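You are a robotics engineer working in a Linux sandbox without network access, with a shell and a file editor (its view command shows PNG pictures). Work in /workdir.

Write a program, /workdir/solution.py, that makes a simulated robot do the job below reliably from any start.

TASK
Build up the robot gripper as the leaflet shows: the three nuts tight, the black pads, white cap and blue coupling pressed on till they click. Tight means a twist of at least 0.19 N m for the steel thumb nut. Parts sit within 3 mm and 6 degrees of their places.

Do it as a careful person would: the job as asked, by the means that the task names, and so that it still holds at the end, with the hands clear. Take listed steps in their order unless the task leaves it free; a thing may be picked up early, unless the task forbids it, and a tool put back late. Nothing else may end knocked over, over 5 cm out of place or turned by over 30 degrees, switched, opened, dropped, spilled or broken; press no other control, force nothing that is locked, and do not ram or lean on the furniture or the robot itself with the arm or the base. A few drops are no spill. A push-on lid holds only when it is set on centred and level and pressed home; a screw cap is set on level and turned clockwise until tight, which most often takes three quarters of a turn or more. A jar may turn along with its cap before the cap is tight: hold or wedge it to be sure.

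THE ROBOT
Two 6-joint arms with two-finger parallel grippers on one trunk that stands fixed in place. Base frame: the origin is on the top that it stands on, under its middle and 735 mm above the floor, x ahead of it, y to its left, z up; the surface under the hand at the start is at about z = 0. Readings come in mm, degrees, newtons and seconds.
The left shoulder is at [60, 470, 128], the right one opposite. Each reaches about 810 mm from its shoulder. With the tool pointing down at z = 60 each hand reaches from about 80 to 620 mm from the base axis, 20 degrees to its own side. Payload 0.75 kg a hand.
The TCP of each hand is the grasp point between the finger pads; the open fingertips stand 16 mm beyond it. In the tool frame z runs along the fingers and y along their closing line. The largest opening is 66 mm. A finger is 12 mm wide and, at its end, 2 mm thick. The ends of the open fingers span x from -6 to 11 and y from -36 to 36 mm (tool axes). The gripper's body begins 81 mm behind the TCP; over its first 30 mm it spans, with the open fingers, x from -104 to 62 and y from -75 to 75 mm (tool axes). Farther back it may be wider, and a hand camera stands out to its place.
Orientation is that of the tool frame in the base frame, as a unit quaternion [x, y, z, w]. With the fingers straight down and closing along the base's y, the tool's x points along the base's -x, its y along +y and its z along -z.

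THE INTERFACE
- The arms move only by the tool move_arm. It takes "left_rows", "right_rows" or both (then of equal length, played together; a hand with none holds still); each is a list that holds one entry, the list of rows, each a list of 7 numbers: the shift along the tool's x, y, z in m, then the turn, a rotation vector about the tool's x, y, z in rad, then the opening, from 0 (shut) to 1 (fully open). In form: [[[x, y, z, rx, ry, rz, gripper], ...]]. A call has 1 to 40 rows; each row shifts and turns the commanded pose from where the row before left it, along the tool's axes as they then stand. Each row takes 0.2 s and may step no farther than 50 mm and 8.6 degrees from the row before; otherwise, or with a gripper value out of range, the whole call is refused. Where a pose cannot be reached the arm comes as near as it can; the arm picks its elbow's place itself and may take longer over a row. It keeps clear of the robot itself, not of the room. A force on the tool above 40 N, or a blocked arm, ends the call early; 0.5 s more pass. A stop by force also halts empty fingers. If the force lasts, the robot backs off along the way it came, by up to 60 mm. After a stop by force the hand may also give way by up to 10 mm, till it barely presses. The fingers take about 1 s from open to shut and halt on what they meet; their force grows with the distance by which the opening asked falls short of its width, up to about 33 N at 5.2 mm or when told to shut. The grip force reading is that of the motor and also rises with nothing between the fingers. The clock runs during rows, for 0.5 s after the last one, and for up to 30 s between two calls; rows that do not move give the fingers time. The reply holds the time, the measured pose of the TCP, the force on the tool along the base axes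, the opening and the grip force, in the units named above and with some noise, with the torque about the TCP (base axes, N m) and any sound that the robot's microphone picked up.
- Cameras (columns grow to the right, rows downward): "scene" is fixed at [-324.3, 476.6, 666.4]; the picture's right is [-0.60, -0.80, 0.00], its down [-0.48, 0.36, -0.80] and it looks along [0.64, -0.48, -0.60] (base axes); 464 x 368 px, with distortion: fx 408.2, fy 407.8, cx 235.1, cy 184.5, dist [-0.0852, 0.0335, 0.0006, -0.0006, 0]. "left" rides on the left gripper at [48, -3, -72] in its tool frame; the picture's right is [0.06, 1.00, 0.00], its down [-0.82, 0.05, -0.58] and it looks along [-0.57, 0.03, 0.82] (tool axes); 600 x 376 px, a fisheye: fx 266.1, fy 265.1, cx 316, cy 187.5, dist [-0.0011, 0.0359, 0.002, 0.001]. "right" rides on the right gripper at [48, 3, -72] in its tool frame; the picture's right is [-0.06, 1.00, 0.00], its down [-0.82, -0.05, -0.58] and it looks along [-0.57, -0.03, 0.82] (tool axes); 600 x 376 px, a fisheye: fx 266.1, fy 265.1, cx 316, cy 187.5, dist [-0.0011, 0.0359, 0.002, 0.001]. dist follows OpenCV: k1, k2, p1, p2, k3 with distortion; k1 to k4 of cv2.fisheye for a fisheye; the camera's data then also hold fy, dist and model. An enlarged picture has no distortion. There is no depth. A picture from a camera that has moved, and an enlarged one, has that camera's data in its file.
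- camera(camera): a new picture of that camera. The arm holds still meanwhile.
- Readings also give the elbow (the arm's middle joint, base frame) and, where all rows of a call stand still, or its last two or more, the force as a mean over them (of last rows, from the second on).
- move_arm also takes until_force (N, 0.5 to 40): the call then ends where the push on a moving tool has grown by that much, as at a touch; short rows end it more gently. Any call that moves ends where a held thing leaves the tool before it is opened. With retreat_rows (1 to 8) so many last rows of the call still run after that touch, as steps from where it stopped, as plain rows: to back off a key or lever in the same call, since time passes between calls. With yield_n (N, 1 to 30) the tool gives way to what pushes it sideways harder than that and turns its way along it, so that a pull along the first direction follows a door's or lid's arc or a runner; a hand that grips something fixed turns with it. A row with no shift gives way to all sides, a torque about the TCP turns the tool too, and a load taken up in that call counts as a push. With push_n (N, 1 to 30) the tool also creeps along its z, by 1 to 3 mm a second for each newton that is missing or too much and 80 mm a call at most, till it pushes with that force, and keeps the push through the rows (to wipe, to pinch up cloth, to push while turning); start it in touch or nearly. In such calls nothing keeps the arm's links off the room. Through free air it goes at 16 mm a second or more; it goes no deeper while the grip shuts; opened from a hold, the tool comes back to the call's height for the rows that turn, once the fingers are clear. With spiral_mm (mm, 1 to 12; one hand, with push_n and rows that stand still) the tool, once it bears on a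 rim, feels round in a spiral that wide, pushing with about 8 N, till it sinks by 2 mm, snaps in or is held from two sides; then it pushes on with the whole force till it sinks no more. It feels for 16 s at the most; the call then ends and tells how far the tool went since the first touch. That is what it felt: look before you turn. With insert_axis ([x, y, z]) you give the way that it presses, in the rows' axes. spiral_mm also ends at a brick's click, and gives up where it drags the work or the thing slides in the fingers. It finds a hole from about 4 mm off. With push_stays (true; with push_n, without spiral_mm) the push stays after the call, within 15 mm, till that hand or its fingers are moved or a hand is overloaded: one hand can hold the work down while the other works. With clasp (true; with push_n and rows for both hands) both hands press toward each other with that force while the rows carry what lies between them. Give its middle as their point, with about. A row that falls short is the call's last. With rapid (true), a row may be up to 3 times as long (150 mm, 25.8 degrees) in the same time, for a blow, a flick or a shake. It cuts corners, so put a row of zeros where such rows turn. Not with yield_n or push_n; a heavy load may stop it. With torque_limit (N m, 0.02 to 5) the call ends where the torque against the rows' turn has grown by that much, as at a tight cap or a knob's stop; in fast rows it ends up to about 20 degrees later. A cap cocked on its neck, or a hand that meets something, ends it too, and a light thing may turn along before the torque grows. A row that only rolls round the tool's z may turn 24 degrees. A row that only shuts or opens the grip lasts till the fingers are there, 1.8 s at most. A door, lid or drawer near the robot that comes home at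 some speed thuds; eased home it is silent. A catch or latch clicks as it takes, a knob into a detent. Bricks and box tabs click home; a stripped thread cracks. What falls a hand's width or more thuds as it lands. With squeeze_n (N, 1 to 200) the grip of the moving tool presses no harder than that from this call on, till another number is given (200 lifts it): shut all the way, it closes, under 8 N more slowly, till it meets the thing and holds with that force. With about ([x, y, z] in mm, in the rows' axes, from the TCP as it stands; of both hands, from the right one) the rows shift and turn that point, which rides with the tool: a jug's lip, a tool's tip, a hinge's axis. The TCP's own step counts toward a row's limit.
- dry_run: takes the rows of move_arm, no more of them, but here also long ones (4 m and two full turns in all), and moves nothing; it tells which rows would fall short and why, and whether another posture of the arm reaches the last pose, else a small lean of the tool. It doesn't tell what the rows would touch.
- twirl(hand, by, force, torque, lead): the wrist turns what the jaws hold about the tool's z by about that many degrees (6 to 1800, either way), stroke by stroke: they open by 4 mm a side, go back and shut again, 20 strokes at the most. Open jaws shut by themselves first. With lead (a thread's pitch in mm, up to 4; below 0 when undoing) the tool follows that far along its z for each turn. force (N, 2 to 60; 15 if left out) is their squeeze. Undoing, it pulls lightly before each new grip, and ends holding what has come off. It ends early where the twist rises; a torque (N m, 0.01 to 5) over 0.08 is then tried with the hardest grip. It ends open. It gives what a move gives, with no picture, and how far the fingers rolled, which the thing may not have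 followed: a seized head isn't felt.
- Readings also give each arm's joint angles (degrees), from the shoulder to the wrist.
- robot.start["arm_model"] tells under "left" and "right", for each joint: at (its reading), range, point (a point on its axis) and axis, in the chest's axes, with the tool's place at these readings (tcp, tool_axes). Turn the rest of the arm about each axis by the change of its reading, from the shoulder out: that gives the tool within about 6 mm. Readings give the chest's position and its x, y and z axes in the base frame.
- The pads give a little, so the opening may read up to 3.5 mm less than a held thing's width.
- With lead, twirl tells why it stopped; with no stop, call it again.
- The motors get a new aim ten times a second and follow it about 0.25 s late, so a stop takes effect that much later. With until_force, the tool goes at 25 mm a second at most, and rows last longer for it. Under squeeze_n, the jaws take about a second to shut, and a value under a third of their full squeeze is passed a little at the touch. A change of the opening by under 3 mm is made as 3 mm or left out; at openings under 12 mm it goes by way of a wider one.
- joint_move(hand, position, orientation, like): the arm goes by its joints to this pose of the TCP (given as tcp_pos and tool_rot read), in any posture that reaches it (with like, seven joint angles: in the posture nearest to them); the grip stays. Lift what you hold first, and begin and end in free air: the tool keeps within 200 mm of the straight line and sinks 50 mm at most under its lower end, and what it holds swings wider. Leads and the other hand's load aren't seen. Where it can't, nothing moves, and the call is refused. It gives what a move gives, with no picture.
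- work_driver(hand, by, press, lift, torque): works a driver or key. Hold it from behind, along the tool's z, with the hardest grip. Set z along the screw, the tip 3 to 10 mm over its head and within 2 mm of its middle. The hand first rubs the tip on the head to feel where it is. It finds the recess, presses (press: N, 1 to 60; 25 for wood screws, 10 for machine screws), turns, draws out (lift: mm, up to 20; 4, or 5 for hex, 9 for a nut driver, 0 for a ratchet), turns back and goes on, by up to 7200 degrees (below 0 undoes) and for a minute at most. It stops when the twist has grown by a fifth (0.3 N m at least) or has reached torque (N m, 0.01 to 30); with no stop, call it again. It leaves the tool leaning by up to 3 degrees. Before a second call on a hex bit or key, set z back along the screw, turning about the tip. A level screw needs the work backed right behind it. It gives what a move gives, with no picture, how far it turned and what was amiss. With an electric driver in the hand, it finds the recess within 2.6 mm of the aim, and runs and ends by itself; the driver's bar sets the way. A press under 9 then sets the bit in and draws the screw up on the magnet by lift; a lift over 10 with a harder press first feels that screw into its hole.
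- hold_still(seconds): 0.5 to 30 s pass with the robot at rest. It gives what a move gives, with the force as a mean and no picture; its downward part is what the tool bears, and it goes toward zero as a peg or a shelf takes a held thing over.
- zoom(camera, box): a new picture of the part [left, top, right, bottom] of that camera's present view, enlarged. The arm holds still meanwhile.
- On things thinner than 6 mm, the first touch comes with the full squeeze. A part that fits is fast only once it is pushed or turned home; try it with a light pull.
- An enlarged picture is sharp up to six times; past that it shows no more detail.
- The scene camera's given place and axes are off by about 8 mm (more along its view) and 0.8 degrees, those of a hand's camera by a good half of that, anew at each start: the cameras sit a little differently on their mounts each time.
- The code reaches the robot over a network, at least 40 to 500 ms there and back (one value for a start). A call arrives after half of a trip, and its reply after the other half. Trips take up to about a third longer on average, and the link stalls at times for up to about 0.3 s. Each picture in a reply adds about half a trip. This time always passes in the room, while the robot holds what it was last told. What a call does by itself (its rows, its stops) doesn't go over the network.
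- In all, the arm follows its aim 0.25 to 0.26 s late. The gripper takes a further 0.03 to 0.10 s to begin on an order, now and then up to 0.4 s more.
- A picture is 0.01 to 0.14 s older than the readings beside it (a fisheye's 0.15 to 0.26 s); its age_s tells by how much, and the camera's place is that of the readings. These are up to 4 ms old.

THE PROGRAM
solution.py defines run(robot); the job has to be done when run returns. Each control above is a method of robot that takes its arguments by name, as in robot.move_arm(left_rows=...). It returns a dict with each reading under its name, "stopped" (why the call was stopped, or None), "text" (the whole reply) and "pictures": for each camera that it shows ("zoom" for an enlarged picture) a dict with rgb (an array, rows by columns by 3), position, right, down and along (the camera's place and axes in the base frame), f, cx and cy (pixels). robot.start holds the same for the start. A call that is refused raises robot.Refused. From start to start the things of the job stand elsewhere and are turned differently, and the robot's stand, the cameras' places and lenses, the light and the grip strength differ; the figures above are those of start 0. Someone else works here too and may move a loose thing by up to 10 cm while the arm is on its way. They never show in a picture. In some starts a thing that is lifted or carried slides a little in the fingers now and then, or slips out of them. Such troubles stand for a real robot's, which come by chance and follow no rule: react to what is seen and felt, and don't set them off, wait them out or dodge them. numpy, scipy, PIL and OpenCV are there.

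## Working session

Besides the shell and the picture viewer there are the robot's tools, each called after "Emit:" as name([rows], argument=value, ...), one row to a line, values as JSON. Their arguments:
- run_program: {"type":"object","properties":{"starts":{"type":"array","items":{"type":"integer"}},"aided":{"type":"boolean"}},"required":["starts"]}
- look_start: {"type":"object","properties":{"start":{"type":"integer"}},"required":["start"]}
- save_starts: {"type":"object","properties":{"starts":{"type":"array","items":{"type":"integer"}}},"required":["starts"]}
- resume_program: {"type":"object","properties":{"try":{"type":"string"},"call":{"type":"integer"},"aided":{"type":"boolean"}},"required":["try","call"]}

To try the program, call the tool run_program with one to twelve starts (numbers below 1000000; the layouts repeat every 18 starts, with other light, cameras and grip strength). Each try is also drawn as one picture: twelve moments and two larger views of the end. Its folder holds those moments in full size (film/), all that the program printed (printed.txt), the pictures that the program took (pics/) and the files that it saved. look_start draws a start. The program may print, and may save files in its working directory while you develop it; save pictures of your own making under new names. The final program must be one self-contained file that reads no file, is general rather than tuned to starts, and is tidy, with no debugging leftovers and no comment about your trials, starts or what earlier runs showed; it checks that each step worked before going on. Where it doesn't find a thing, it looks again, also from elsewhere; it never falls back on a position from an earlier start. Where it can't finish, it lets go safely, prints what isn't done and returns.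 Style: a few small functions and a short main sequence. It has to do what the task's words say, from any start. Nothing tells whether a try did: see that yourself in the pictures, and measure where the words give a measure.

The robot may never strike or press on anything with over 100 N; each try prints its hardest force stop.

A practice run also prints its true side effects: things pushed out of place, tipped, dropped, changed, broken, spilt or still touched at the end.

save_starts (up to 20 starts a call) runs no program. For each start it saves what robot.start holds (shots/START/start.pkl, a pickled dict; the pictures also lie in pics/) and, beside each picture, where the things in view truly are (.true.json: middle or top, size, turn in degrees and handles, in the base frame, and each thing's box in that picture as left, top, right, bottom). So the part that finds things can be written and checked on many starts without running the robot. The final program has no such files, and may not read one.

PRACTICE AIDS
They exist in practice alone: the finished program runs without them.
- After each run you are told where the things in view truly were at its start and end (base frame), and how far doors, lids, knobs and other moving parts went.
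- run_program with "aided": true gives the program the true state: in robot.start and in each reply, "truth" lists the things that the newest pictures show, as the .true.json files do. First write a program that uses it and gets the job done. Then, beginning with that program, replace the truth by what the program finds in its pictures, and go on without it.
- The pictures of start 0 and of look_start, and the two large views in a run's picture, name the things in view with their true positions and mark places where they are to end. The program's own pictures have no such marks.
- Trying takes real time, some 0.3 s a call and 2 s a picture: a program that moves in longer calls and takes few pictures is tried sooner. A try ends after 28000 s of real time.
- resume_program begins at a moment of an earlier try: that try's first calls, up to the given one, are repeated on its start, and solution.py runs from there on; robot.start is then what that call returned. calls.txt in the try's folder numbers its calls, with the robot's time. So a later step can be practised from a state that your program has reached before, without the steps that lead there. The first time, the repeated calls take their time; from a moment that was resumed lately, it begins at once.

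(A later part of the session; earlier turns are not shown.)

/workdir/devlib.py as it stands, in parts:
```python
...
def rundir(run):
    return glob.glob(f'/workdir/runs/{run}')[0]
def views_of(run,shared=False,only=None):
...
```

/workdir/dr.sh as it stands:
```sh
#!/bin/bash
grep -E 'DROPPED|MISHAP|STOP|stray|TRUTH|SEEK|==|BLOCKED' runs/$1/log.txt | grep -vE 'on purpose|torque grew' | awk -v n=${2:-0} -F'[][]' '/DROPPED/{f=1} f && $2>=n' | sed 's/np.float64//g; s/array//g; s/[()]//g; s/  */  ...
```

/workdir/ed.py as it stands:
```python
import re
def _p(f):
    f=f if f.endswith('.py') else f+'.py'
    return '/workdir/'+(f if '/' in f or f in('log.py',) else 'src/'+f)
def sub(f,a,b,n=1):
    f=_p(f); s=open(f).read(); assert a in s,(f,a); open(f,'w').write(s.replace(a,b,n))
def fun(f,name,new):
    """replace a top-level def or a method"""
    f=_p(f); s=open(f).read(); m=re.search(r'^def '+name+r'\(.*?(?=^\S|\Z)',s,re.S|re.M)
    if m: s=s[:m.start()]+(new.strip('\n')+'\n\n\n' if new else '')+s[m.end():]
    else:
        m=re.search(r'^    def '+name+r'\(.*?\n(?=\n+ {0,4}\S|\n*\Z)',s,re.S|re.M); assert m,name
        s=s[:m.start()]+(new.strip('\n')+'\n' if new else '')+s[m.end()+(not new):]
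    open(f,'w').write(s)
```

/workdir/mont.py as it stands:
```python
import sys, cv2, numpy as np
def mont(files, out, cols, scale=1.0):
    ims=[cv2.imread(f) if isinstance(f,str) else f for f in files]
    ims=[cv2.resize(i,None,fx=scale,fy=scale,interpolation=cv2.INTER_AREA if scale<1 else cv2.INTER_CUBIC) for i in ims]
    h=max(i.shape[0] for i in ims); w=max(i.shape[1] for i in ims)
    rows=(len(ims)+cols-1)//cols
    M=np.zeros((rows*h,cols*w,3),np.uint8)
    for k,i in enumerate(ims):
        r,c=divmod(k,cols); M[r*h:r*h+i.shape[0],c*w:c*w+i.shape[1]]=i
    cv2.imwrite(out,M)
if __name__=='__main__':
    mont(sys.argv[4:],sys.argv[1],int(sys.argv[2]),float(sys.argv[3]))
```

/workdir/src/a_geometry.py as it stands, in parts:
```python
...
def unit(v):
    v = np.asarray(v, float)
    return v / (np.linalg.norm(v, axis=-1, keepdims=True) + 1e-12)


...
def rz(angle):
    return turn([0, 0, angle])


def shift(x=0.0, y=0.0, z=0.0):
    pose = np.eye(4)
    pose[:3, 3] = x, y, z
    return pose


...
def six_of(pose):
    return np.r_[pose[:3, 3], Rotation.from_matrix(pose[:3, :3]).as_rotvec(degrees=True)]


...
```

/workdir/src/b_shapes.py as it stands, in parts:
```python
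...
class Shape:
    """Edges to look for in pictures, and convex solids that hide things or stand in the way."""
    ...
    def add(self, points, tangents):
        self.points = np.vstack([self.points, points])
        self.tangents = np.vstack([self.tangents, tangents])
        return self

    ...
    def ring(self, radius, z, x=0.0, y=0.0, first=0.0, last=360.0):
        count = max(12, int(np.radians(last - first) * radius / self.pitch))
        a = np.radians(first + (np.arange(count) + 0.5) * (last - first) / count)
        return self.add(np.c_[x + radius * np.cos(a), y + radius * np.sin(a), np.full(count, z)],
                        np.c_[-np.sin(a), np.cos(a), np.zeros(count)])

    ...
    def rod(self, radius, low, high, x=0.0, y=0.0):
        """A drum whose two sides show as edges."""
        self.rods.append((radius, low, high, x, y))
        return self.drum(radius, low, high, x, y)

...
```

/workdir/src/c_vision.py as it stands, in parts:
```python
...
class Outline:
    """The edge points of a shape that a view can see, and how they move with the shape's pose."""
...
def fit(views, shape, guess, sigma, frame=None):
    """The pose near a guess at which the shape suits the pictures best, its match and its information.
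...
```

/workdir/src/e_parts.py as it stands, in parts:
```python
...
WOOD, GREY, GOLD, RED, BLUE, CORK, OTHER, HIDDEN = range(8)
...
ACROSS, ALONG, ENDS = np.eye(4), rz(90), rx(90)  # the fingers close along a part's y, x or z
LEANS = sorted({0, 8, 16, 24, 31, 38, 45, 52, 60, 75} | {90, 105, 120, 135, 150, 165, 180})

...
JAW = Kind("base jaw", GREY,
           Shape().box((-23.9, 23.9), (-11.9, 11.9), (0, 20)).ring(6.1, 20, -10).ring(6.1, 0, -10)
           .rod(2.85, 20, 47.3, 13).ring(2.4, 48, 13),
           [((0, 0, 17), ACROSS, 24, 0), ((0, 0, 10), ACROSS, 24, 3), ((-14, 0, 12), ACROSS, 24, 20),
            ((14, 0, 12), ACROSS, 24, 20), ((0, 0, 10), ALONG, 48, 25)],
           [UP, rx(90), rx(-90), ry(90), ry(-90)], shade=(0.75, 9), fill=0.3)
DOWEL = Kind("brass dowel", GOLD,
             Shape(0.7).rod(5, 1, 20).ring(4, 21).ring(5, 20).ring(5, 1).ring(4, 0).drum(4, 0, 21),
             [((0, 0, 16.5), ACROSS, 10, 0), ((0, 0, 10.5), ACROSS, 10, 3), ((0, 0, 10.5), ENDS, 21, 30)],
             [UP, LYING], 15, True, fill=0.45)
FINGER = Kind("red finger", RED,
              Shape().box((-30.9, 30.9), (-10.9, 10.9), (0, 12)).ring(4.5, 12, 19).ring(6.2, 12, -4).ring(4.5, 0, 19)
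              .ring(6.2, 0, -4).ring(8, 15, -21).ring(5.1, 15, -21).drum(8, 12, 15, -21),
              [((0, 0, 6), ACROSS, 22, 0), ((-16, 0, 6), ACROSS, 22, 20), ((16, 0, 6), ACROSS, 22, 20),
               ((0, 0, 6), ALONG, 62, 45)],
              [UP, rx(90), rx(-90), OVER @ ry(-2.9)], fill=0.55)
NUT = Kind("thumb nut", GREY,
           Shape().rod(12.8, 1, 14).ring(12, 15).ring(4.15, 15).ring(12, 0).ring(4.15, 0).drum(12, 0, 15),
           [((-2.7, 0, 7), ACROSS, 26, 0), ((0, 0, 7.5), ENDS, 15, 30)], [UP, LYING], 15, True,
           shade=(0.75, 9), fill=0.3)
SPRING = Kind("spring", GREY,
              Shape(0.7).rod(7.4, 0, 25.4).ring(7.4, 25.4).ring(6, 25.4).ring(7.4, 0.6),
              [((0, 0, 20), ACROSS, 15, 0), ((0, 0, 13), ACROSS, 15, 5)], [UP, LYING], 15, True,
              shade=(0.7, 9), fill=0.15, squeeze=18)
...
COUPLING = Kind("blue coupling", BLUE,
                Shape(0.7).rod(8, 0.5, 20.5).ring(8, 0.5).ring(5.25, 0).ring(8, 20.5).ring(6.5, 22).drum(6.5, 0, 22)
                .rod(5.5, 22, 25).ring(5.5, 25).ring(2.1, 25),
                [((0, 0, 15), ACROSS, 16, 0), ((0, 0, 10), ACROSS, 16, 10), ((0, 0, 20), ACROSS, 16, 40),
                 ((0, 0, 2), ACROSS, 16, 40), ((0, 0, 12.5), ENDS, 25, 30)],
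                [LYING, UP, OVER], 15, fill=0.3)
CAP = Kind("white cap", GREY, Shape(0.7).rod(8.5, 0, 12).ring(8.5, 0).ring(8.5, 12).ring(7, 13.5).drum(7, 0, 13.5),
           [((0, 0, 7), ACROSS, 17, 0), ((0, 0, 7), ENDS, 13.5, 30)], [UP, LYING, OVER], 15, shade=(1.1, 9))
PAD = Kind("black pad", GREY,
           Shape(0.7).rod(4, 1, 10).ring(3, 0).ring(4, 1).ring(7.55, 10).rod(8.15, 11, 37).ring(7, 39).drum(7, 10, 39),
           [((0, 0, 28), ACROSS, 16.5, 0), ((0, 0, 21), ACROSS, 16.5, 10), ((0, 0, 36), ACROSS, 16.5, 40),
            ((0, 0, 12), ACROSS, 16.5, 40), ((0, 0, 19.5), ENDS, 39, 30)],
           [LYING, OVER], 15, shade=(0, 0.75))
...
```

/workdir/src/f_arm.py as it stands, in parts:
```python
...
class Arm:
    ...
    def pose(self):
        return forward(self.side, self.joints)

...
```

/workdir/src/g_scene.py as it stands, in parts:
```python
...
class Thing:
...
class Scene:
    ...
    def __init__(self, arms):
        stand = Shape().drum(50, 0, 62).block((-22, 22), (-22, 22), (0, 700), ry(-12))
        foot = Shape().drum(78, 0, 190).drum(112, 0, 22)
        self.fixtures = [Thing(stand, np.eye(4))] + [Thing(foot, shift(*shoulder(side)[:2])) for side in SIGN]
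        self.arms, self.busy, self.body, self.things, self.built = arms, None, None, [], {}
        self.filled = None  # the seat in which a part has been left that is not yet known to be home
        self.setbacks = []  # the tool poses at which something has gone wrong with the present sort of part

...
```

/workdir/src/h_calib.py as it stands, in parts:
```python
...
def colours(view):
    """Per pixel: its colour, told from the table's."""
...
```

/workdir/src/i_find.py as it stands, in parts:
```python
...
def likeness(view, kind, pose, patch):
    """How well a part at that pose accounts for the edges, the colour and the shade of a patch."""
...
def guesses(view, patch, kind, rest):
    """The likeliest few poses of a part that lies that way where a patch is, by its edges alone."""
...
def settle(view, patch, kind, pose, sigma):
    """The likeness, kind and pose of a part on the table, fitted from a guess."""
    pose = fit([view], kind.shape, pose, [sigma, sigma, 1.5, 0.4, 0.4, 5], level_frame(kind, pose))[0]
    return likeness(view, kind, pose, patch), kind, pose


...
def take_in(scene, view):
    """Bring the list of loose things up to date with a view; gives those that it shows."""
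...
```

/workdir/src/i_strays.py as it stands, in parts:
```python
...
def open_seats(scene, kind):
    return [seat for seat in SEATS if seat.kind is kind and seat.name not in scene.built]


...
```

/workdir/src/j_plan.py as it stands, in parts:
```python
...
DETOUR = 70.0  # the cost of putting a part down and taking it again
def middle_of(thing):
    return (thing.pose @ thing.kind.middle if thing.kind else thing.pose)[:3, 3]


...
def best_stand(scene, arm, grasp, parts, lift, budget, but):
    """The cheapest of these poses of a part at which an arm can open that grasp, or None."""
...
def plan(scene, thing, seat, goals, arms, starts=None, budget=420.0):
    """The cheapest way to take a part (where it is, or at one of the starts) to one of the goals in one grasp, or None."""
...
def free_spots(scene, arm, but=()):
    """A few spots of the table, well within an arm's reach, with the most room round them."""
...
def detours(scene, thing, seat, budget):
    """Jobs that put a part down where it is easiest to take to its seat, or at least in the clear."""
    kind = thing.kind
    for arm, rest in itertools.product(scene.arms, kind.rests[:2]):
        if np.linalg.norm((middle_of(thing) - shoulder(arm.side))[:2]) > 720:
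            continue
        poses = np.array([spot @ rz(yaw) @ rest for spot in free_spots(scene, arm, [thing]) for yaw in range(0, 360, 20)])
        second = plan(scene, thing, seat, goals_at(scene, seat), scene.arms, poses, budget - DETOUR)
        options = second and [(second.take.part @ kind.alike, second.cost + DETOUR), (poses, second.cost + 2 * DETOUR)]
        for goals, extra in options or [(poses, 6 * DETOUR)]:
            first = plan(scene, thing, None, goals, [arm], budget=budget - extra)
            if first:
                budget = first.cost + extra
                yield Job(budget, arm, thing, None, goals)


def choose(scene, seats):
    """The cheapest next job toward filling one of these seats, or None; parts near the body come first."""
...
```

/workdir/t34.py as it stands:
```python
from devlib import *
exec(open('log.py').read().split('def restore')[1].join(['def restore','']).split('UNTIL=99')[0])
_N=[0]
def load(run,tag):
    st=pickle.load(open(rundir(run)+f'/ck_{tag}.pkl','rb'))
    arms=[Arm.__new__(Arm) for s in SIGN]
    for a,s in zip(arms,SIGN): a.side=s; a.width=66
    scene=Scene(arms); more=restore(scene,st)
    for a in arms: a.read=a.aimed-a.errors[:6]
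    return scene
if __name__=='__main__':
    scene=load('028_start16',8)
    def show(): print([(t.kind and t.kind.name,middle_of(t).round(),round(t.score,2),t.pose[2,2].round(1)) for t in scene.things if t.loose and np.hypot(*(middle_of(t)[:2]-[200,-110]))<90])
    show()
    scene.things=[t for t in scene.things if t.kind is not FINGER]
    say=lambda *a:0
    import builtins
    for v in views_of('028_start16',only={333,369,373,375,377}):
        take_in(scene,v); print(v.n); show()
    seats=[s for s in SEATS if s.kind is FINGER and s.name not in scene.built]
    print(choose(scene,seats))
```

View /workdir/v/a.png

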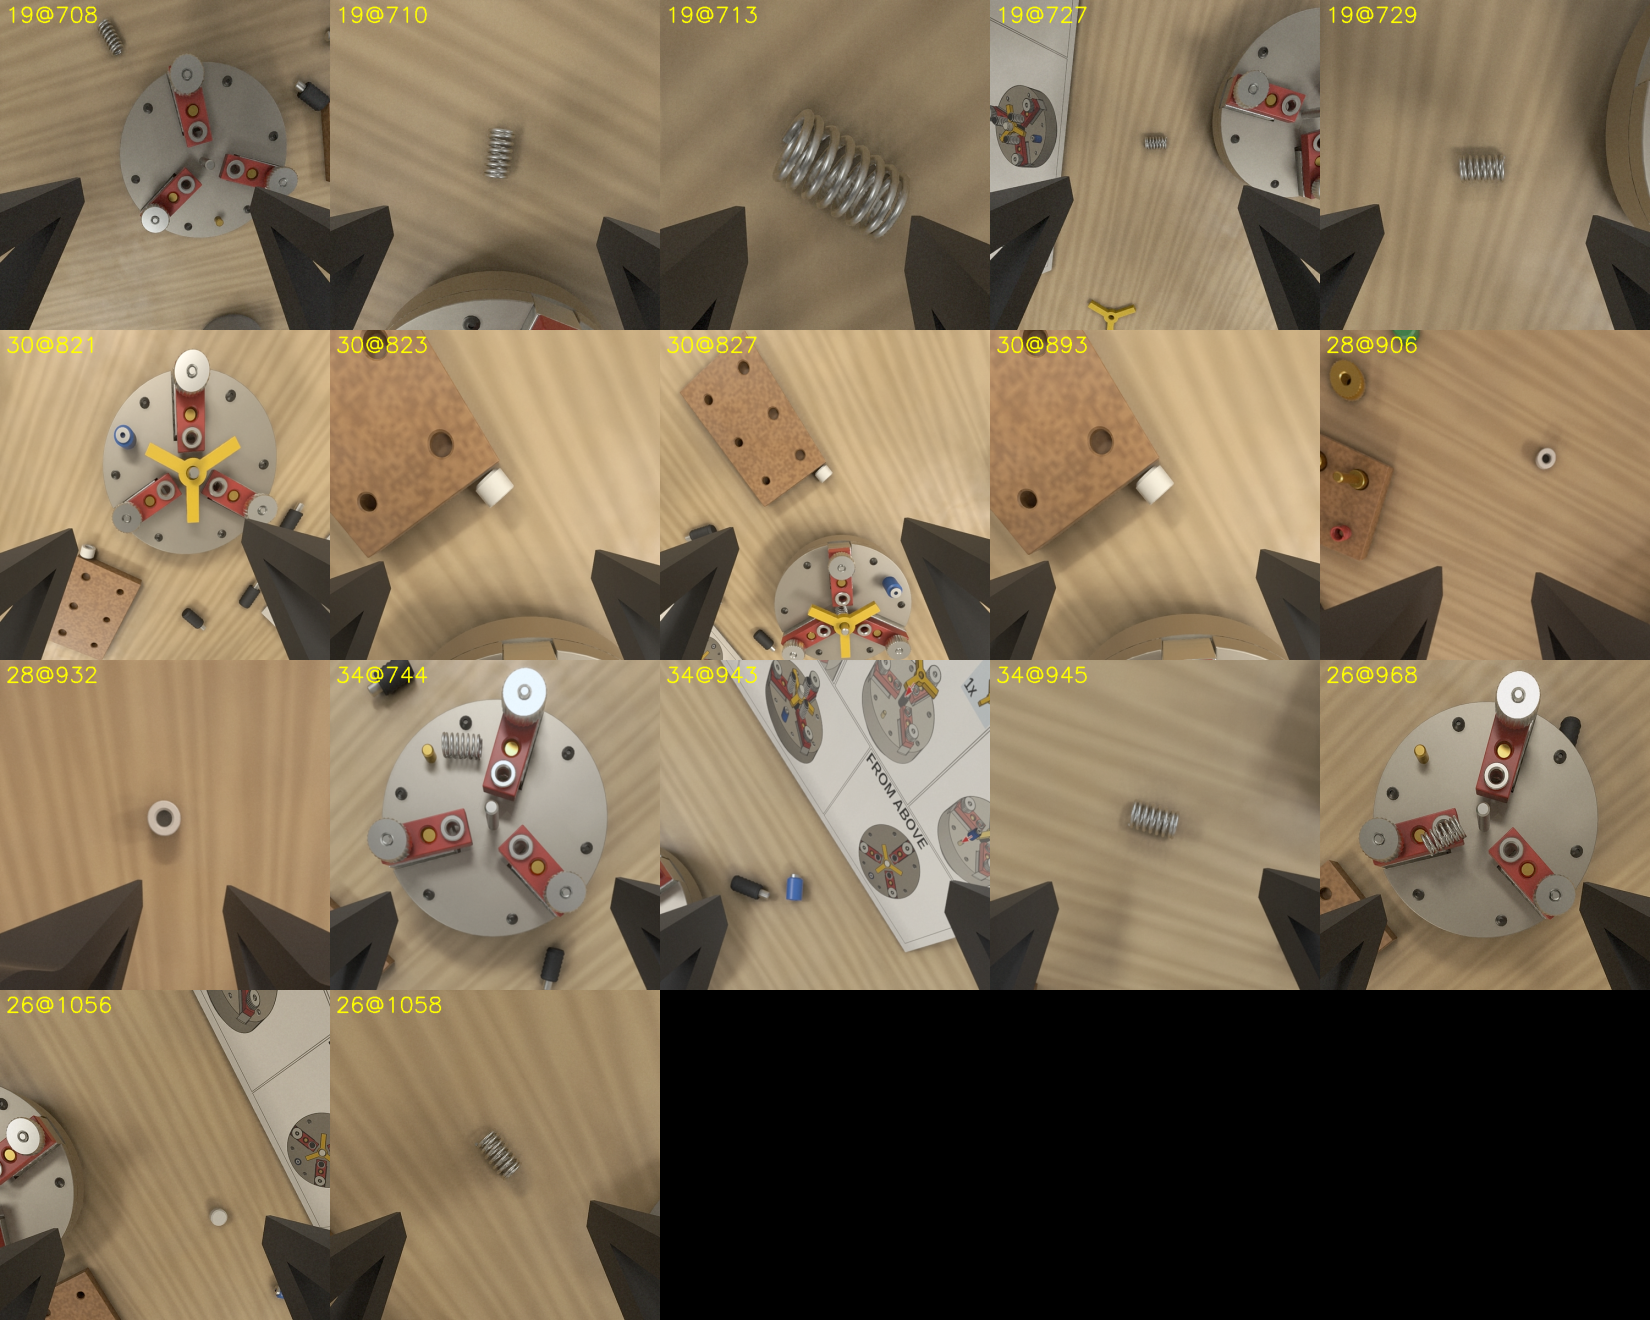

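```bash
cd /workdir; ls runs/030_start28/ | tr '\n' ' '; cat > t41.py <<'EOF'
from t34 import *
def trial(run,tag,kind,rest,spot,yaw=30):
    scene=load(run,tag); scene.things=[t for t in scene.things if t.kind is not kind]
    th=Thing(kind.shape,shift(*spot)@rz(yaw)@rest,kind,True); scene.things.append(th); out=[]
    t=time.time()
    for step in range(5):
        job=choose(scene,open_seats(scene,kind))
        if not job: out.append('NONE'); break
        way=plan(scene,th,job.seat,job.goals,[job.arm])
        if not way: out.append('NOPLAN'); break
        out.append(f"{job.cost:.0f}:{'seat' if job.seat else str(way.put.part[2,:3].round(1))} w{way.grasp.width}")
        if job.seat: break
        th.pose=way.put.part
    print(kind.name,rest[2,:3].round(1),spot,yaw,out,round(time.time()-t))
if __name__=='__main__':
  for kind,tag in ((CAP,15),(JAW,1),(FINGER,7),(SPRING,12),(COUPLING,14),(NUT,10),(DOWEL,4),(PAD,17)):
    for rest in kind.rests[1:]:
        for spot,yaw in (((381,239),30),((200,-230),100)):
            trial('028_start5',tag,kind,rest,spot,yaw)
EOF
timeout 560 python3 t41.py
```

```text
calls.txt ck_0.pkl ck_0h.pkl ck_0i.pkl ck_1.pkl ck_10.pkl ck_10h.pkl ck_10i.pkl ck_11.pkl ck_11h.pkl ck_11i.pkl ck_12.pkl ck_12h.pkl ck_12i.pkl ck_13.pkl ck_13h.pkl ck_13i.pkl ck_14.pkl ck_14h.pkl ck_14i.pkl ck_14s.pkl ck_15.pkl ck_15h.pkl ck_1h.pkl ck_1i.pkl ck_2.pkl ck_2h.pkl ck_2i.pkl ck_3.pkl ck_3h.pkl ck_3i.pkl ck_4.pkl ck_4h.pkl ck_4i.pkl ck_5.pkl ck_5h.pkl ck_5i.pkl ck_6.pkl ck_6h.pkl ck_6i.pkl ck_7.pkl ck_7h.pkl ck_7i.pkl ck_8.pkl ck_8h.pkl ck_8i.pkl ck_9.pkl ck_9h.pkl ck_9i.pkl ck_on795.pkl ck_on881.pkl film film.png log.txt pics printed.txt shots.pkl solution.py white cap [-1.  0.  0.] (381, 239) 30 ['83:seat w17'] 1
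white cap [-1.  0.  0.] (200, -230) 100 ['NONE'] 8
white cap [ 0.  0. -1.] (381, 239) 30 ['NONE'] 1
white cap [ 0.  0. -1.] (200, -230) 100 ['NONE'] 2
base jaw [0. 1. 0.] (381, 239) 30 ['268:[0. 0. 1.] w48', '47:seat w24'] 8
base jaw [0. 1. 0.] (200, -230) 100 ['312:[0. 0. 1.] w48', '29:seat w24'] 12
base jaw [ 0. -1.  0.] (381, 239) 30 ['278:[0. 0. 1.] w48', '48:seat w24'] 5
base jaw [ 0. -1.  0.] (200, -230) 100 ['NONE'] 5
base jaw [-1.  0.  0.] (381, 239) 30 ['145:seat w24'] 4
base jaw [-1.  0.  0.] (200, -230) 100 ['197:seat w24'] 6
base jaw [1. 0. 0.] (381, 239) 30 ['199:[0. 0. 1.] w24', '30:seat w24'] 5
base jaw [1. 0. 0.] (200, -230) 100 ['287:[0. 0. 1.] w24', '31:seat w24'] 6
red finger [0. 1. 0.] (381, 239) 30 ['181:seat w62'] 2
red finger [0. 1. 0.] (200, -230) 100 ['470:[0. 1. 0.] w62', '179:seat w62'] 12
red finger [ 0. -1.  0.] (381, 239) 30 ['200:seat w62'] 2
red finger [ 0. -1.  0.] (200, -230) 100 ['NONE'] 7
red finger [-0.1  0.  -1. ] (381, 239) 30 ['NONE'] 4
red finger [-0.1  0.  -1. ] (200, -230) 100 ['NONE'] 9
spring [-1.  0.  0.] (381, 239) 30 ['96:seat w15'] 2
spring [-1.  0.  0.] (200, -230) 100 ['NONE'] 5
blue coupling [0. 0. 1.] (381, 239) 30 ['1:seat w16'] 1
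blue coupling [0. 0. 1.] (200, -230) 100 ['68:seat w16'] 7
blue coupling [ 0.  0. -1.] (381, 239) 30 ['296:[-1.  0.  0.] w16', '82:seat w16'] 2
blue coupling [ 0.  0. -1.] (200, -230) 100 ['341:[-1.  0.  0.] w16', '81:seat w16'] 4
thumb nut [-1.  0.  0.] (381, 239) 30 ['156:[0. 0. 1.] w26', '0:seat w26'] 0
thumb nut [-1.  0.  0.] (200, -230) 100 ['NONE'] 3
brass dowel [-1.  0.  0.] (381, 239) 30 ['163:seat w10'] 4
brass dowel [-1.  0.  0.] (200, -230) 100 ['368:[-0.5 -0.9 -0. ] w21', '161:seat w10'] 19
black pad [ 0.  0. -1.] (381, 239) 30 ['305:[-1.  0.  0.] w16.5', '91:seat w16.5'] 5
black pad [ 0.  0. -1.] (200, -230) 100 ['313:[-1.  0.  0.] w16.5', '86:seat w16.5'] 5
```

```bash
cd /workdir; cat > t42.py <<'EOF'
from t41 import *
scene=load('028_start5',15); print([(t.kind and t.kind.name,middle_of(t).round()) for t in scene.things])
kind=CAP
scene.things=[t for t in scene.things if t.kind is not kind]
th=Thing(kind.shape,shift(381,239)@kind.rests[2],kind,True); scene.things.append(th)
arm=scene.arms[0]
poses = np.array([spot @ rz(yaw) @ kind.rests[1] for spot in free_spots(scene, arm, [th]) for yaw in range(0, 360, 20)])
for i,g in enumerate(kind.grasps):
    a=best_stand(scene,arm,g,th.pose@kind.alike,25,1000,()); b=best_stand(scene,arm,g,poses,25,1000,[th])
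    if a or b: print(i,g.width,g.cost,g.tool[:3,2].round(2),a and round(a.cost),b and round(b.cost))
EOF
python3 t42.py | head -120
```

```text
[(None, array([286., -23.,  59.])), (None, array([ 257., -236.,    0.])), (None, array([258., 450.,   0.])), (None, array([0., 0., 0.])), (None, array([0., 0., 0.])), (None, array([410., 508.,   0.])), (None, array([410., 452.,   0.])), (None, array([410., 395.,   0.])), (None, array([363., 512.,   0.])), (None, array([353., 428.,   0.])), ('black pad', array([ 213., -329.,    8.])), ('white cap', array([ 237., -126.,    7.])), ('black pad', array([ 190., -229.,    8.])), ('black pad', array([ 366., -190.,    8.]))]
40 17 13.5 [-0.71  0.    0.71] 38 None
41 17 27 [-0.71  0.    0.71] 38 None
43 17 13.5 [-0.5   0.    0.87] 20 None
44 17 27 [-0.5   0.    0.87] 20 None
45 17 0 [-0.26  0.    0.97] 8 None
46 17 13.5 [-0.26  0.    0.97] 8 None
47 17 27 [-0.26  0.    0.97] 8 None
48 17 0 [-0.  0.  1.] 0 None
49 17 13.5 [-0.  0.  1.] 0 None
50 17 27 [-0.  0.  1.] 0 None
69 17 0 [ 0.79  0.   -0.62] None 22
70 17 13.5 [ 0.79  0.   -0.62] None 22
71 17 27 [ 0.79  0.   -0.62] None 22
72 17 0 [ 0.87  0.   -0.5 ] None 15
73 17 13.5 [ 0.87  0.   -0.5 ] None 15
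74 17 27 [ 0.87  0.   -0.5 ] None 15
75 17 0 [ 0.97  0.   -0.26] None 8
76 17 13.5 [ 0.97  0.   -0.26] None 8
77 17 27 [ 0.97  0.   -0.26] None 8
78 17 0 [1. 0. 0.] None 0
79 17 13.5 [1. 0. 0.] None 0
80 17 27 [1. 0. 0.] None 0
81 17 0 [0.97 0.   0.26] None 8
82 17 13.5 [0.97 0.   0.26] None 8
83 17 27 [0.97 0.   0.26] None 8
84 17 0 [0.87 0.   0.5 ] None 20
85 17 13.5 [0.87 0.   0.5 ] None 20
86 17 27 [0.87 0.   0.5 ] None 20
87 17 0 [0.71 0.   0.71] None 38
88 17 13.5 [0.71 0.   0.71] None 38
89 17 27 [0.71 0.   0.71] None 38
91 17 13.5 [0.5  0.   0.87] 16 None
92 17 27 [0.5  0.   0.87] 16 None
93 17 0 [0.26 0.   0.97] 8 None
94 17 13.5 [0.26 0.   0.97] 8 None
95 17 27 [0.26 0.   0.97] 8 None
225 13.5 30 [ 0.62  0.79 -0.  ] None 49
226 13.5 43.5 [ 0.62  0.79 -0.  ] None 49
227 13.5 57 [ 0.62  0.79 -0.  ] None 49
231 13.5 30 [ 0.71  0.71 -0.  ] None 38
232 13.5 43.5 [ 0.71  0.71 -0.  ] None 38
233 13.5 57 [ 0.71  0.71 -0.  ] None 38
234 13.5 30 [ 0.79  0.62 -0.  ] None 22
235 13.5 43.5 [ 0.79  0.62 -0.  ] None 22
236 13.5 57 [ 0.79  0.62 -0.  ] None 22
237 13.5 30 [ 0.79  0.62 -0.  ] None 27
238 13.5 43.5 [ 0.79  0.62 -0.  ] None 27
239 13.5 57 [ 0.79  0.62 -0.  ] None 27
240 13.5 30 [ 0.87  0.5  -0.  ] None 15
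241 13.5 43.5 [ 0.87  0.5  -0.  ] None 15
242 13.5 57 [ 0.87  0.5  -0.  ] None 15
243 13.5 30 [ 0.87  0.5  -0.  ] None 20
244 13.5 43.5 [ 0.87  0.5  -0.  ] None 20
245 13.5 57 [ 0.87  0.5  -0.  ] None 20
246 13.5 30 [ 0.97  0.26 -0.  ] None 8
247 13.5 43.5 [ 0.97  0.26 -0.  ] None 8
248 13.5 57 [ 0.97  0.26 -0.  ] None 8
249 13.5 30 [ 0.97  0.26 -0.  ] None 8
250 13.5 43.5 [ 0.97  0.26 -0.  ] None 8
251 13.5 57 [ 0.97  0.26 -0.  ] None 8
252 13.5 30 [ 1. -0.  0.] None 0
253 13.5 43.5 [ 1. -0.  0.] None 0
254 13.5 57 [ 1. -0.  0.] None 0
255 13.5 30 [ 1. -0.  0.] None 0
256 13.5 43.5 [ 1. -0.  0.] None 0
257 13.5 57 [ 1. -0.  0.] None 0
258 13.5 30 [ 0.97 -0.26  0.  ] None 8
259 13.5 43.5 [ 0.97 -0.26  0.  ] None 8
260 13.5 57 [ 0.97 -0.26  0.  ] None 8
261 13.5 30 [ 0.97 -0.26  0.  ] None 8
262 13.5 43.5 [ 0.97 -0.26  0.  ] None 8
263 13.5 57 [ 0.97 -0.26  0.  ] None 8
264 13.5 30 [ 0.87 -0.5   0.  ] None 20
265 13.5 43.5 [ 0.87 -0.5   0.  ] None 20
266 13.5 57 [ 0.87 -0.5   0.  ] None 20
267 13.5 30 [ 0.87 -0.5   0.  ] None 15
268 13.5 43.5 [ 0.87 -0.5   0.  ] None 15
269 13.5 57 [ 0.87 -0.5   0.  ] None 15
270 13.5 30 [ 0.71 -0.71  0.  ] None 38
271 13.5 43.5 [ 0.71 -0.71  0.  ] None 38
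272 13.5 57 [ 0.71 -0.71  0.  ] None 38
```

```bash
cd /workdir; python3 - <<'EOF'
from ed import *
sub('e_parts',"LEANS = sorted({0, 8, 16, 24, 31, 38, 45, 52, 60, 75} | {90, 105, 120, 135, 150, 165, 180})","LEANS = [0, 8, 16, 24, 31, 38, 45, 52, 60, 75, 90, 105, 120, 128, 135, 142, 150, 165, 180]")
sub('j_plan',"itertools.product(scene.arms, kind.rests[:2])","itertools.product(scene.arms, kind.rests[:3])")
EOF
sed -i 's/((200,-230),100)/((130,-130),100)/' t41.py; timeout 560 python3 t41.py; ./dr.sh 030_start33 200 | head -30; ls runs/030_start33/*.pkl | xargs -n1 basename | tr '\n' ' '
```

```text
white cap [-1.  0.  0.] (381, 239) 30 ['83:seat w17'] 1
white cap [-1.  0.  0.] (130, -130) 100 ['82:seat w17'] 0
white cap [ 0.  0. -1.] (381, 239) 30 ['308:[-1.  0.  0.] w17', '87:seat w17'] 2
white cap [ 0.  0. -1.] (130, -130) 100 ['307:[-1.  0.  0.] w17', '89:seat w17'] 3
base jaw [0. 1. 0.] (381, 239) 30 ['268:[0. 0. 1.] w48', '47:seat w24'] 6
base jaw [0. 1. 0.] (130, -130) 100 ['283:[0. 0. 1.] w48', '30:seat w24'] 8
base jaw [ 0. -1.  0.] (381, 239) 30 ['278:[0. 0. 1.] w48', '48:seat w24'] 6
base jaw [ 0. -1.  0.] (130, -130) 100 ['270:[0. 0. 1.] w48', '30:seat w24'] 9
base jaw [-1.  0.  0.] (381, 239) 30 ['145:seat w24'] 4
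base jaw [-1.  0.  0.] (130, -130) 100 ['201:seat w24'] 7
base jaw [1. 0. 0.] (381, 239) 30 ['199:[0. 0. 1.] w24', '30:seat w24'] 5
base jaw [1. 0. 0.] (130, -130) 100 ['262:[0. 0. 1.] w24', '31:seat w24'] 10
red finger [0. 1. 0.] (381, 239) 30 ['181:seat w62'] 4
red finger [0. 1. 0.] (130, -130) 100 ['184:seat w62'] 4
red finger [ 0. -1.  0.] (381, 239) 30 ['200:seat w62'] 4
red finger [ 0. -1.  0.] (130, -130) 100 ['185:seat w62'] 5
red finger [-0.1  0.  -1. ] (381, 239) 30 ['515:[0. 1. 0.] w62', '189:seat w62'] 13
red finger [-0.1  0.  -1. ] (130, -130) 100 ['520:[ 0. -1.  0.] w62', '428:[ 0. -1.  0.] w62', '427:[ 0. -1.  0.] w62', '427:[ 0. -1.  0.] w62', '427:[ 0. -1.  0.] w62'] 85
spring [-1.  0.  0.] (381, 239) 30 ['96:seat w15'] 2
spring [-1.  0.  0.] (130, -130) 100 ['91:seat w15'] 1
blue coupling [0. 0. 1.] (381, 239) 30 ['1:seat w16'] 1
blue coupling [0. 0. 1.] (130, -130) 100 ['1:seat w16'] 1
blue coupling [ 0.  0. -1.] (381, 239) 30 ['287:[-1.  0.  0.] w16', '82:seat w16'] 4
blue coupling [ 0.  0. -1.] (130, -130) 100 ['285:[-1.  0.  0.] w16', '81:seat w16'] 8
thumb nut [-1.  0.  0.] (381, 239) 30 ['143:[ 0. -0. -1.] w26', '0:seat w26'] 1
thumb nut [-1.  0.  0.] (130, -130) 100 ['192:[0. 0. 1.] w26', '0:seat w26'] 1
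brass dowel [-1.  0.  0.] (381, 239) 30 ['163:seat w10'] 4
brass dowel [-1.  0.  0.] (130, -130) 100 ['162:seat w10'] 7
black pad [ 0.  0. -1.] (381, 239) 30 ['296:[-1.  0.  0.] w16.5', '89:seat w16.5'] 6
black pad [ 0.  0. -1.] (130, -130) 100 ['292:[-1.  0.  0.] w16.5', '87:seat w16.5'] 6
[226] == base jaw None left 445 [247.4 161.76 11.47]
[244] == base jaw None left 445 [170. 120. 11.9]
[246] MISHAP the part is not where it was
[250] == base jaw None left 445 [168.49 118.95 11.92]
[269] == base jaw None left 445 [170. 120. 11.9]
[271] MISHAP the part is not where it was
[275] == base jaw base jaw 2 left 30 [175.53 104.84 23.25]
[277] == base jaw None left 445 [170.35 119.76 10.95]
[294] == base jaw None left 445 [170. 120. 11.9]
[296] MISHAP the part is not where it was
[300] == base jaw base jaw 2 left 72 [174.13 102.59 23.81]
[302] == base jaw None left 445 [170.4 117.61 11.1 ]
[321] == base jaw None left 445 [170. 120. 11.9]
[323] MISHAP the part is not where it was
[327] == base jaw None left 445 [170.6 120.3 12.08]
[346] == base jaw None left 445 [170. 120. 11.9]
[348] MISHAP the part is not where it was
[352] == base jaw None left 445 [169.59 118.22 11.53]
[368] == base jaw None left 445 [170. 120. 11.9]
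[370] MISHAP the part is not where it was
[374] == base jaw None left 445 [168.32 118.63 11.88]
[393] == base jaw None left 445 [170. 120. 11.9]
[395] MISHAP the part is not where it was
[403] stray base jaw [0.29, [204., 83., 55.], [ 0.27, 0.95, -0.18]
[403] TRUTH [[258, -17, 70.0], -120, 0, [339, 30, 70.0], 0, 0]
[403] SEEK base jaw
[448] == base jaw None left 445 [168.39 120.93 12.03]
[469] == base jaw None left 445 [170. 120. 11.9]
[471] MISHAP the part is not where it was
[475] == base jaw None left 445 [169.15 119.55 11.81]
ck_0.pkl ck_0h.pkl ck_0i.pkl ck_1.pkl ck_1h.pkl ck_1i.pkl ck_2.pkl ck_2h.pkl ck_2s.pkl ck_on129.pkl ck_on399.pkl ck_on85.pkl shots.pkl 
```

```bash
cd /workdir; cat > t42.py <<'EOF'
from t41 import *
def table(scene,th,rest):
  kind=th.kind
  for arm in scene.arms:
    poses = np.array([spot @ rz(yaw) @ rest for spot in free_spots(scene, arm, [th]) for yaw in range(0, 360, 20)])
    for i,g in enumerate(kind.grasps):
        if g.width<40: continue
        a=best_stand(scene,arm,g,th.pose@kind.alike,25,1000,()); b=best_stand(scene,arm,g,poses,25,1000,[th])
        if (a or b) and abs(g.tool[1,2])>0.55 and abs(g.tool[2,2])>0.55: print(arm.side,i,g.width,g.cost,g.tool[:3,2].round(2),a and round(a.cost),b and round(b.cost))
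scene=load('030_start33','2s'); print([(t.kind and t.kind.name,middle_of(t).round(),t.pose[2,:3]) for t in scene.things if t.kind is JAW])
th=[t for t in scene.things if t.kind is JAW][0]; print(th.pose)
j=choose(scene,open_seats(scene,JAW)); print(j.cost,j.seat)
table(scene,th,JAW.rests[0])
EOF
python3 t42.py | head -120
```

```text
[('base jaw', array([170., 120.,  12.]), array([0., 1., 0.]))]
[[ -0.94   0.    -0.34 178.09]
 [ -0.34  -0.     0.94  97.78]
 [  0.     1.     0.    11.9 ]
 [  0.     0.     0.     1.  ]]
445.0976298730689 None
left 894 48 25 [-0.   -0.62 -0.79] None 22
left 895 48 38.5 [-0.   -0.62 -0.79] None 22
left 896 48 52 [-0.   -0.62 -0.79] None 22
left 897 48 25 [-0.   -0.62 -0.79] None 28
left 898 48 38.5 [-0.   -0.62 -0.79] None 28
left 899 48 52 [-0.   -0.62 -0.79] None 28
left 903 48 25 [-0.   -0.71 -0.71] None 38
left 904 48 38.5 [-0.   -0.71 -0.71] None 38
left 905 48 52 [-0.   -0.71 -0.71] None 38
left 909 48 25 [-0.   -0.79 -0.62] None 49
left 910 48 38.5 [-0.   -0.79 -0.62] None 49
left 911 48 52 [-0.   -0.79 -0.62] None 49
left 1002 48 25 [ 0.    0.62 -0.79] None 28
left 1003 48 38.5 [ 0.    0.62 -0.79] None 28
left 1004 48 52 [ 0.    0.62 -0.79] None 28
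left 1005 48 25 [ 0.    0.62 -0.79] None 22
left 1006 48 38.5 [ 0.    0.62 -0.79] None 22
left 1007 48 52 [ 0.    0.62 -0.79] None 22
left 1008 48 25 [ 0.    0.71 -0.71] None 38
left 1009 48 38.5 [ 0.    0.71 -0.71] None 38
left 1010 48 52 [ 0.    0.71 -0.71] None 38
left 1014 48 25 [ 0.    0.79 -0.62] None 49
left 1015 48 38.5 [ 0.    0.79 -0.62] None 49
left 1016 48 52 [ 0.    0.79 -0.62] None 49
right 894 48 25 [-0.   -0.62 -0.79] None 22
right 895 48 38.5 [-0.   -0.62 -0.79] None 22
right 896 48 52 [-0.   -0.62 -0.79] None 22
right 897 48 25 [-0.   -0.62 -0.79] None 27
right 898 48 38.5 [-0.   -0.62 -0.79] None 27
right 899 48 52 [-0.   -0.62 -0.79] None 27
right 903 48 25 [-0.   -0.71 -0.71] None 38
right 904 48 38.5 [-0.   -0.71 -0.71] None 38
right 905 48 52 [-0.   -0.71 -0.71] None 38
right 909 48 25 [-0.   -0.79 -0.62] None 50
right 910 48 38.5 [-0.   -0.79 -0.62] None 49
right 911 48 52 [-0.   -0.79 -0.62] None 49
right 1002 48 25 [ 0.    0.62 -0.79] None 27
right 1003 48 38.5 [ 0.    0.62 -0.79] None 27
right 1004 48 52 [ 0.    0.62 -0.79] None 27
right 1005 48 25 [ 0.    0.62 -0.79] None 22
right 1006 48 38.5 [ 0.    0.62 -0.79] None 22
right 1007 48 52 [ 0.    0.62 -0.79] None 22
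right 1008 48 25 [ 0.    0.71 -0.71] None 38
right 1009 48 38.5 [ 0.    0.71 -0.71] None 38
right 1010 48 52 [ 0.    0.71 -0.71] None 38
right 1014 48 25 [ 0.    0.79 -0.62] None 50
right 1015 48 38.5 [ 0.    0.79 -0.62] None 49
right 1016 48 52 [ 0.    0.79 -0.62] None 49
```

```bash
cd /workdir; python3 - <<'EOF'
from ed import *
sub('j_plan',"itertools.product(scene.arms, kind.rests[:3])","itertools.product(scene.arms, kind.rests)")
sub('j_plan',"options or [(poses, 6 * DETOUR)]:","[*(options or ()), (scene.random.permutation(poses)[:9], 6 * DETOUR)]:")
sub('j_plan',"or at least in the clear.","or at least somehow else.")
sub('g_scene',"        self.filled = None","        self.random = np.random.default_rng(0)\n        self.filled = None")
EOF
cat > t43.py <<'EOF'
from t34 import *
say=lambda *a:0
def spring(zs,r=7.4):
    s=Shape(0.7).rod(7.4, 0, 25.4).ring(7.4, 25.4).ring(6, 25.4).ring(7.4, 0.6)
    for z in zs: s.ring(r,z)
    return s
cases=[('030_start19',12,[708,710,727,729]),('030_start34',12,[945]),('030_start26',12,[1058])]
for r in ('028_start0','028_start4','028_start5','028_start7','028_start9','028_start13'):
    L=open(rundir(r)+'/log.txt').read().splitlines()
    ns=sorted({int(l.split()[2]) for l in L if ' patch ' in l and ' spring ' in l and float(l.split('spring')[1].split()[0])>0.6})
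    cases.append((r,12,ns[:2]+ns[-1:]))
for run,tag,ns in cases:
    for v in views_of(run,only=set(ns)):
        out=[]
        for zs in ((),(8.5,17),(4.2,8.5,12.7,17,21.2)):
            SPRING.shape=spring(zs); scene=load(run,tag); scene.things=[t for t in scene.things if not t.loose]
            res=[]
            _id=identify
            def identify(view,patch,hints,whole):
                r=_id(view,patch,hints,whole)
                if r[1] is SPRING and r[0]>.45 or r[1] is NUT and run<'030' and 0:
                    p=patch&(colours(view)==GREY)
                    each=[max([settle(view,p,SPRING,pose,1.5)[0] for s,pose in guesses(view,p,SPRING,rest)]+[0]) for rest in SPRING.rests]
                    likeness(view,SPRING,r[2],p)
                    res.append(((r[2]@SPRING.middle)[:3,3].round().tolist(),np.round(each,2).tolist(),tuple(float(x) for x in view.last)))
                return r
            take_in(scene,v); identify=_id
            print(run[-7:],v.n,round(v.pose[2,3]),len(zs),res)
EOF
timeout 570 python3 t43.py
```

```text
   patch 708 [416.  31.] 585 spring 0.65 1.0 (np.float64(0.59), 1.03, 0.95)
   patch 708 [ 310. -152.] 863 black pad 0.75 0.93 (np.float64(0.86), 0.49, 1.0)
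start19 708 300 0 []
   patch 708 [416.  31.] 585 spring 0.65 1.0 (np.float64(0.57), 0.97, 0.94)
   patch 708 [ 310. -152.] 863 black pad 0.75 0.93 (np.float64(0.86), 0.49, 1.0)
start19 708 300 2 []
   patch 708 [416.  31.] 585 spring 0.63 1.0 (np.float64(0.54), 0.94, 1.0)
   patch 708 [ 310. -152.] 863 black pad 0.75 0.93 (np.float64(0.86), 0.49, 1.0)
start19 708 300 5 []
   patch 710 [418.  30.] 295 spring 0.44 None (np.float64(0.61), 1.06, 0.66)
start19 710 184 0 []
   patch 710 [418.  30.] 295 spring 0.48 None (np.float64(0.57), 1.12, 1.0)
start19 710 184 2 []
   patch 710 [418.  30.] 295 spring 0.48 None (np.float64(0.57), 1.12, 1.0)
start19 710 184 5 []
   patch 727 [416.  36.] 315 thumb nut 0.57 1.0 (np.float64(0.51), 0.88, 1.0)
   patch 727 [525. 228.] 94 spring 0.72 0.18 (np.float64(0.53), 1.51, 0.95)
start19 727 309 0 []
   patch 727 [416.  36.] 315 thumb nut 0.57 1.0 (np.float64(0.51), 0.88, 1.0)
   patch 727 [525. 228.] 94 thumb nut 0.44 None (np.float64(0.38), 1.43, 0.97)
start19 727 309 2 []
   patch 727 [416.  36.] 315 thumb nut 0.57 1.0 (np.float64(0.51), 0.88, 1.0)
   patch 727 [525. 228.] 94 thumb nut 0.44 None (np.float64(0.38), 1.43, 0.97)
start19 727 309 5 []
   patch 729 [416.  35.] 274 spring 0.44 None (np.float64(0.65), 1.15, 0.69)
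   patch 729 [324. 105.] 69 spring 0.04 None (np.float64(0.31), 1.0, 0.59)
start19 729 182 0 []
   patch 729 [416.  35.] 274 spring 0.46 None (np.float64(0.63), 1.13, 0.7)
   patch 729 [324. 105.] 69 spring 0.06 None (np.float64(0.38), 0.97, 0.93)
start19 729 182 2 []
   patch 729 [416.  35.] 274 spring 0.47 None (np.float64(0.57), 1.1, 1.0)
   patch 729 [324. 105.] 69 spring 0.03 None (np.float64(0.36), 0.97, 0.9)
start19 729 182 5 []
   patch 945 [  90. -117.] 278 spring 0.47 None (np.float64(0.56), 1.07, 1.0)
start34 945 179 0 []
   patch 945 [  90. -117.] 278 spring 0.47 None (np.float64(0.56), 1.07, 1.0)
start34 945 179 2 []
   patch 945 [  90. -117.] 278 spring 0.47 None (np.float64(0.56), 1.07, 1.0)
start34 945 179 5 []
   patch 1058 [  83. -124.] 270 spring 0.54 1.0 (np.float64(0.58), 0.96, 0.68)
   patch 1058 [  84. -134.] 49 spring 0.58 1.0 (np.float64(0.61), 1.08, 0.96)
start26 1058 183 0 []
   patch 1058 [  83. -124.] 270 spring 0.48 None (np.float64(0.54), 0.96, 1.0)
start26 1058 183 2 []
   patch 1058 [  83. -124.] 270 spring 0.49 None (np.float64(0.54), 0.97, 1.0)
start26 1058 183 5 []Traceback (most recent call last):
  File "/workdir/t43.py", line 27, in <module>
    take_in(scene,v); identify=_id
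    ~~~~~~~^^^^^^^^^
  File "/workdir/src/i_find.py", line 168, in take_in
    found = sighted(scene, view)
  File "/workdir/src/i_find.py", line 134, in sighted
    coloured = ~np.isin(colours(view), (WOOD, CORK, HIDDEN)) & ~view.hidden
                        ~~~~~~~^^^^^^
  File "/workdir/src/h_calib.py", line 30, in colours
    off = hues(view) - view.arm.wood
          ~~~~~~~~~~~^~~~~~~~~~~~~~~
TypeError: unsupported operand type(s) for -: 'float' and 'NoneType'
```

```bash
cd /workdir; cat > t44.py <<'EOF'
from t34 import *
import devlib
def spring(pitch,hand,r=6.7,w=0.7):
    s=Shape(0.7).rod(7.4, 0, 25.4).ring(7.4, 25.4).ring(6, 25.4).ring(7.4, 0.6)
    if pitch:
        z=np.arange(1.5,24,0.08); a=hand*2*np.pi*z/pitch
        for d in (-w,w): s.add(np.c_[7.4*np.cos(a),7.4*np.sin(a),z+d],unit(np.c_[-hand*np.sin(a),hand*np.cos(a),0*z+pitch/46]))
    return s
if __name__=='__main__':
  vs=views_of('030_start19',only={710,713})
  sh=spring(0,1)
  best=max((fit(vs,sh,shift(417,31)@rz(y)@SPRING.rests[1],[3,3,.5,3,.5,.5]) for y in range(0,180,10)),key=lambda t:t[1]); print(best[1],six_of(best[0]))
  for hand in (1,-1):
    for pitch in (2.8,3.0,3.15,3.3,3.45,3.6,3.8):
        r=max((fit(vs,spring(pitch,hand),best[0]@rz(s),[1,1,1,2,2,5]) for s in range(0,360,90)),key=lambda t:t[1]); print(hand,pitch,round(r[1],2))
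        if (hand,pitch)==(1,3.3): keep=r[0]
  ims=[]
  for v in vs:
    im=cv2.resize(v.rgb[:,:,::-1],None,fx=2,fy=2); o=Outline(v,spring(3.3,1),keep)
    for p in o.pixels: cv2.circle(im,tuple(np.int32(2*p+0.5).tolist()),1,(0,0,255),-1)
    c=np.int32(2*o.pixels.mean(0)); ims.append(im[c[1]-330:c[1]+330,c[0]-330:c[0]+330])
  mont(ims,'v/a.png',2,1)
EOF
python3 t44.py
```

```text
0.48809337615966797 [404.72  26.27   5.86  -8.71  89.7    8.71]
1 2.8 0.54
1 3.0 0.54
1 3.15 0.55
1 3.3 0.55
1 3.45 0.58
1 3.6 0.6
1 3.8 0.57
-1 2.8 0.55
-1 3.0 0.54
-1 3.15 0.54
-1 3.3 0.54
-1 3.45 0.56
-1 3.6 0.58
-1 3.8 0.57
```

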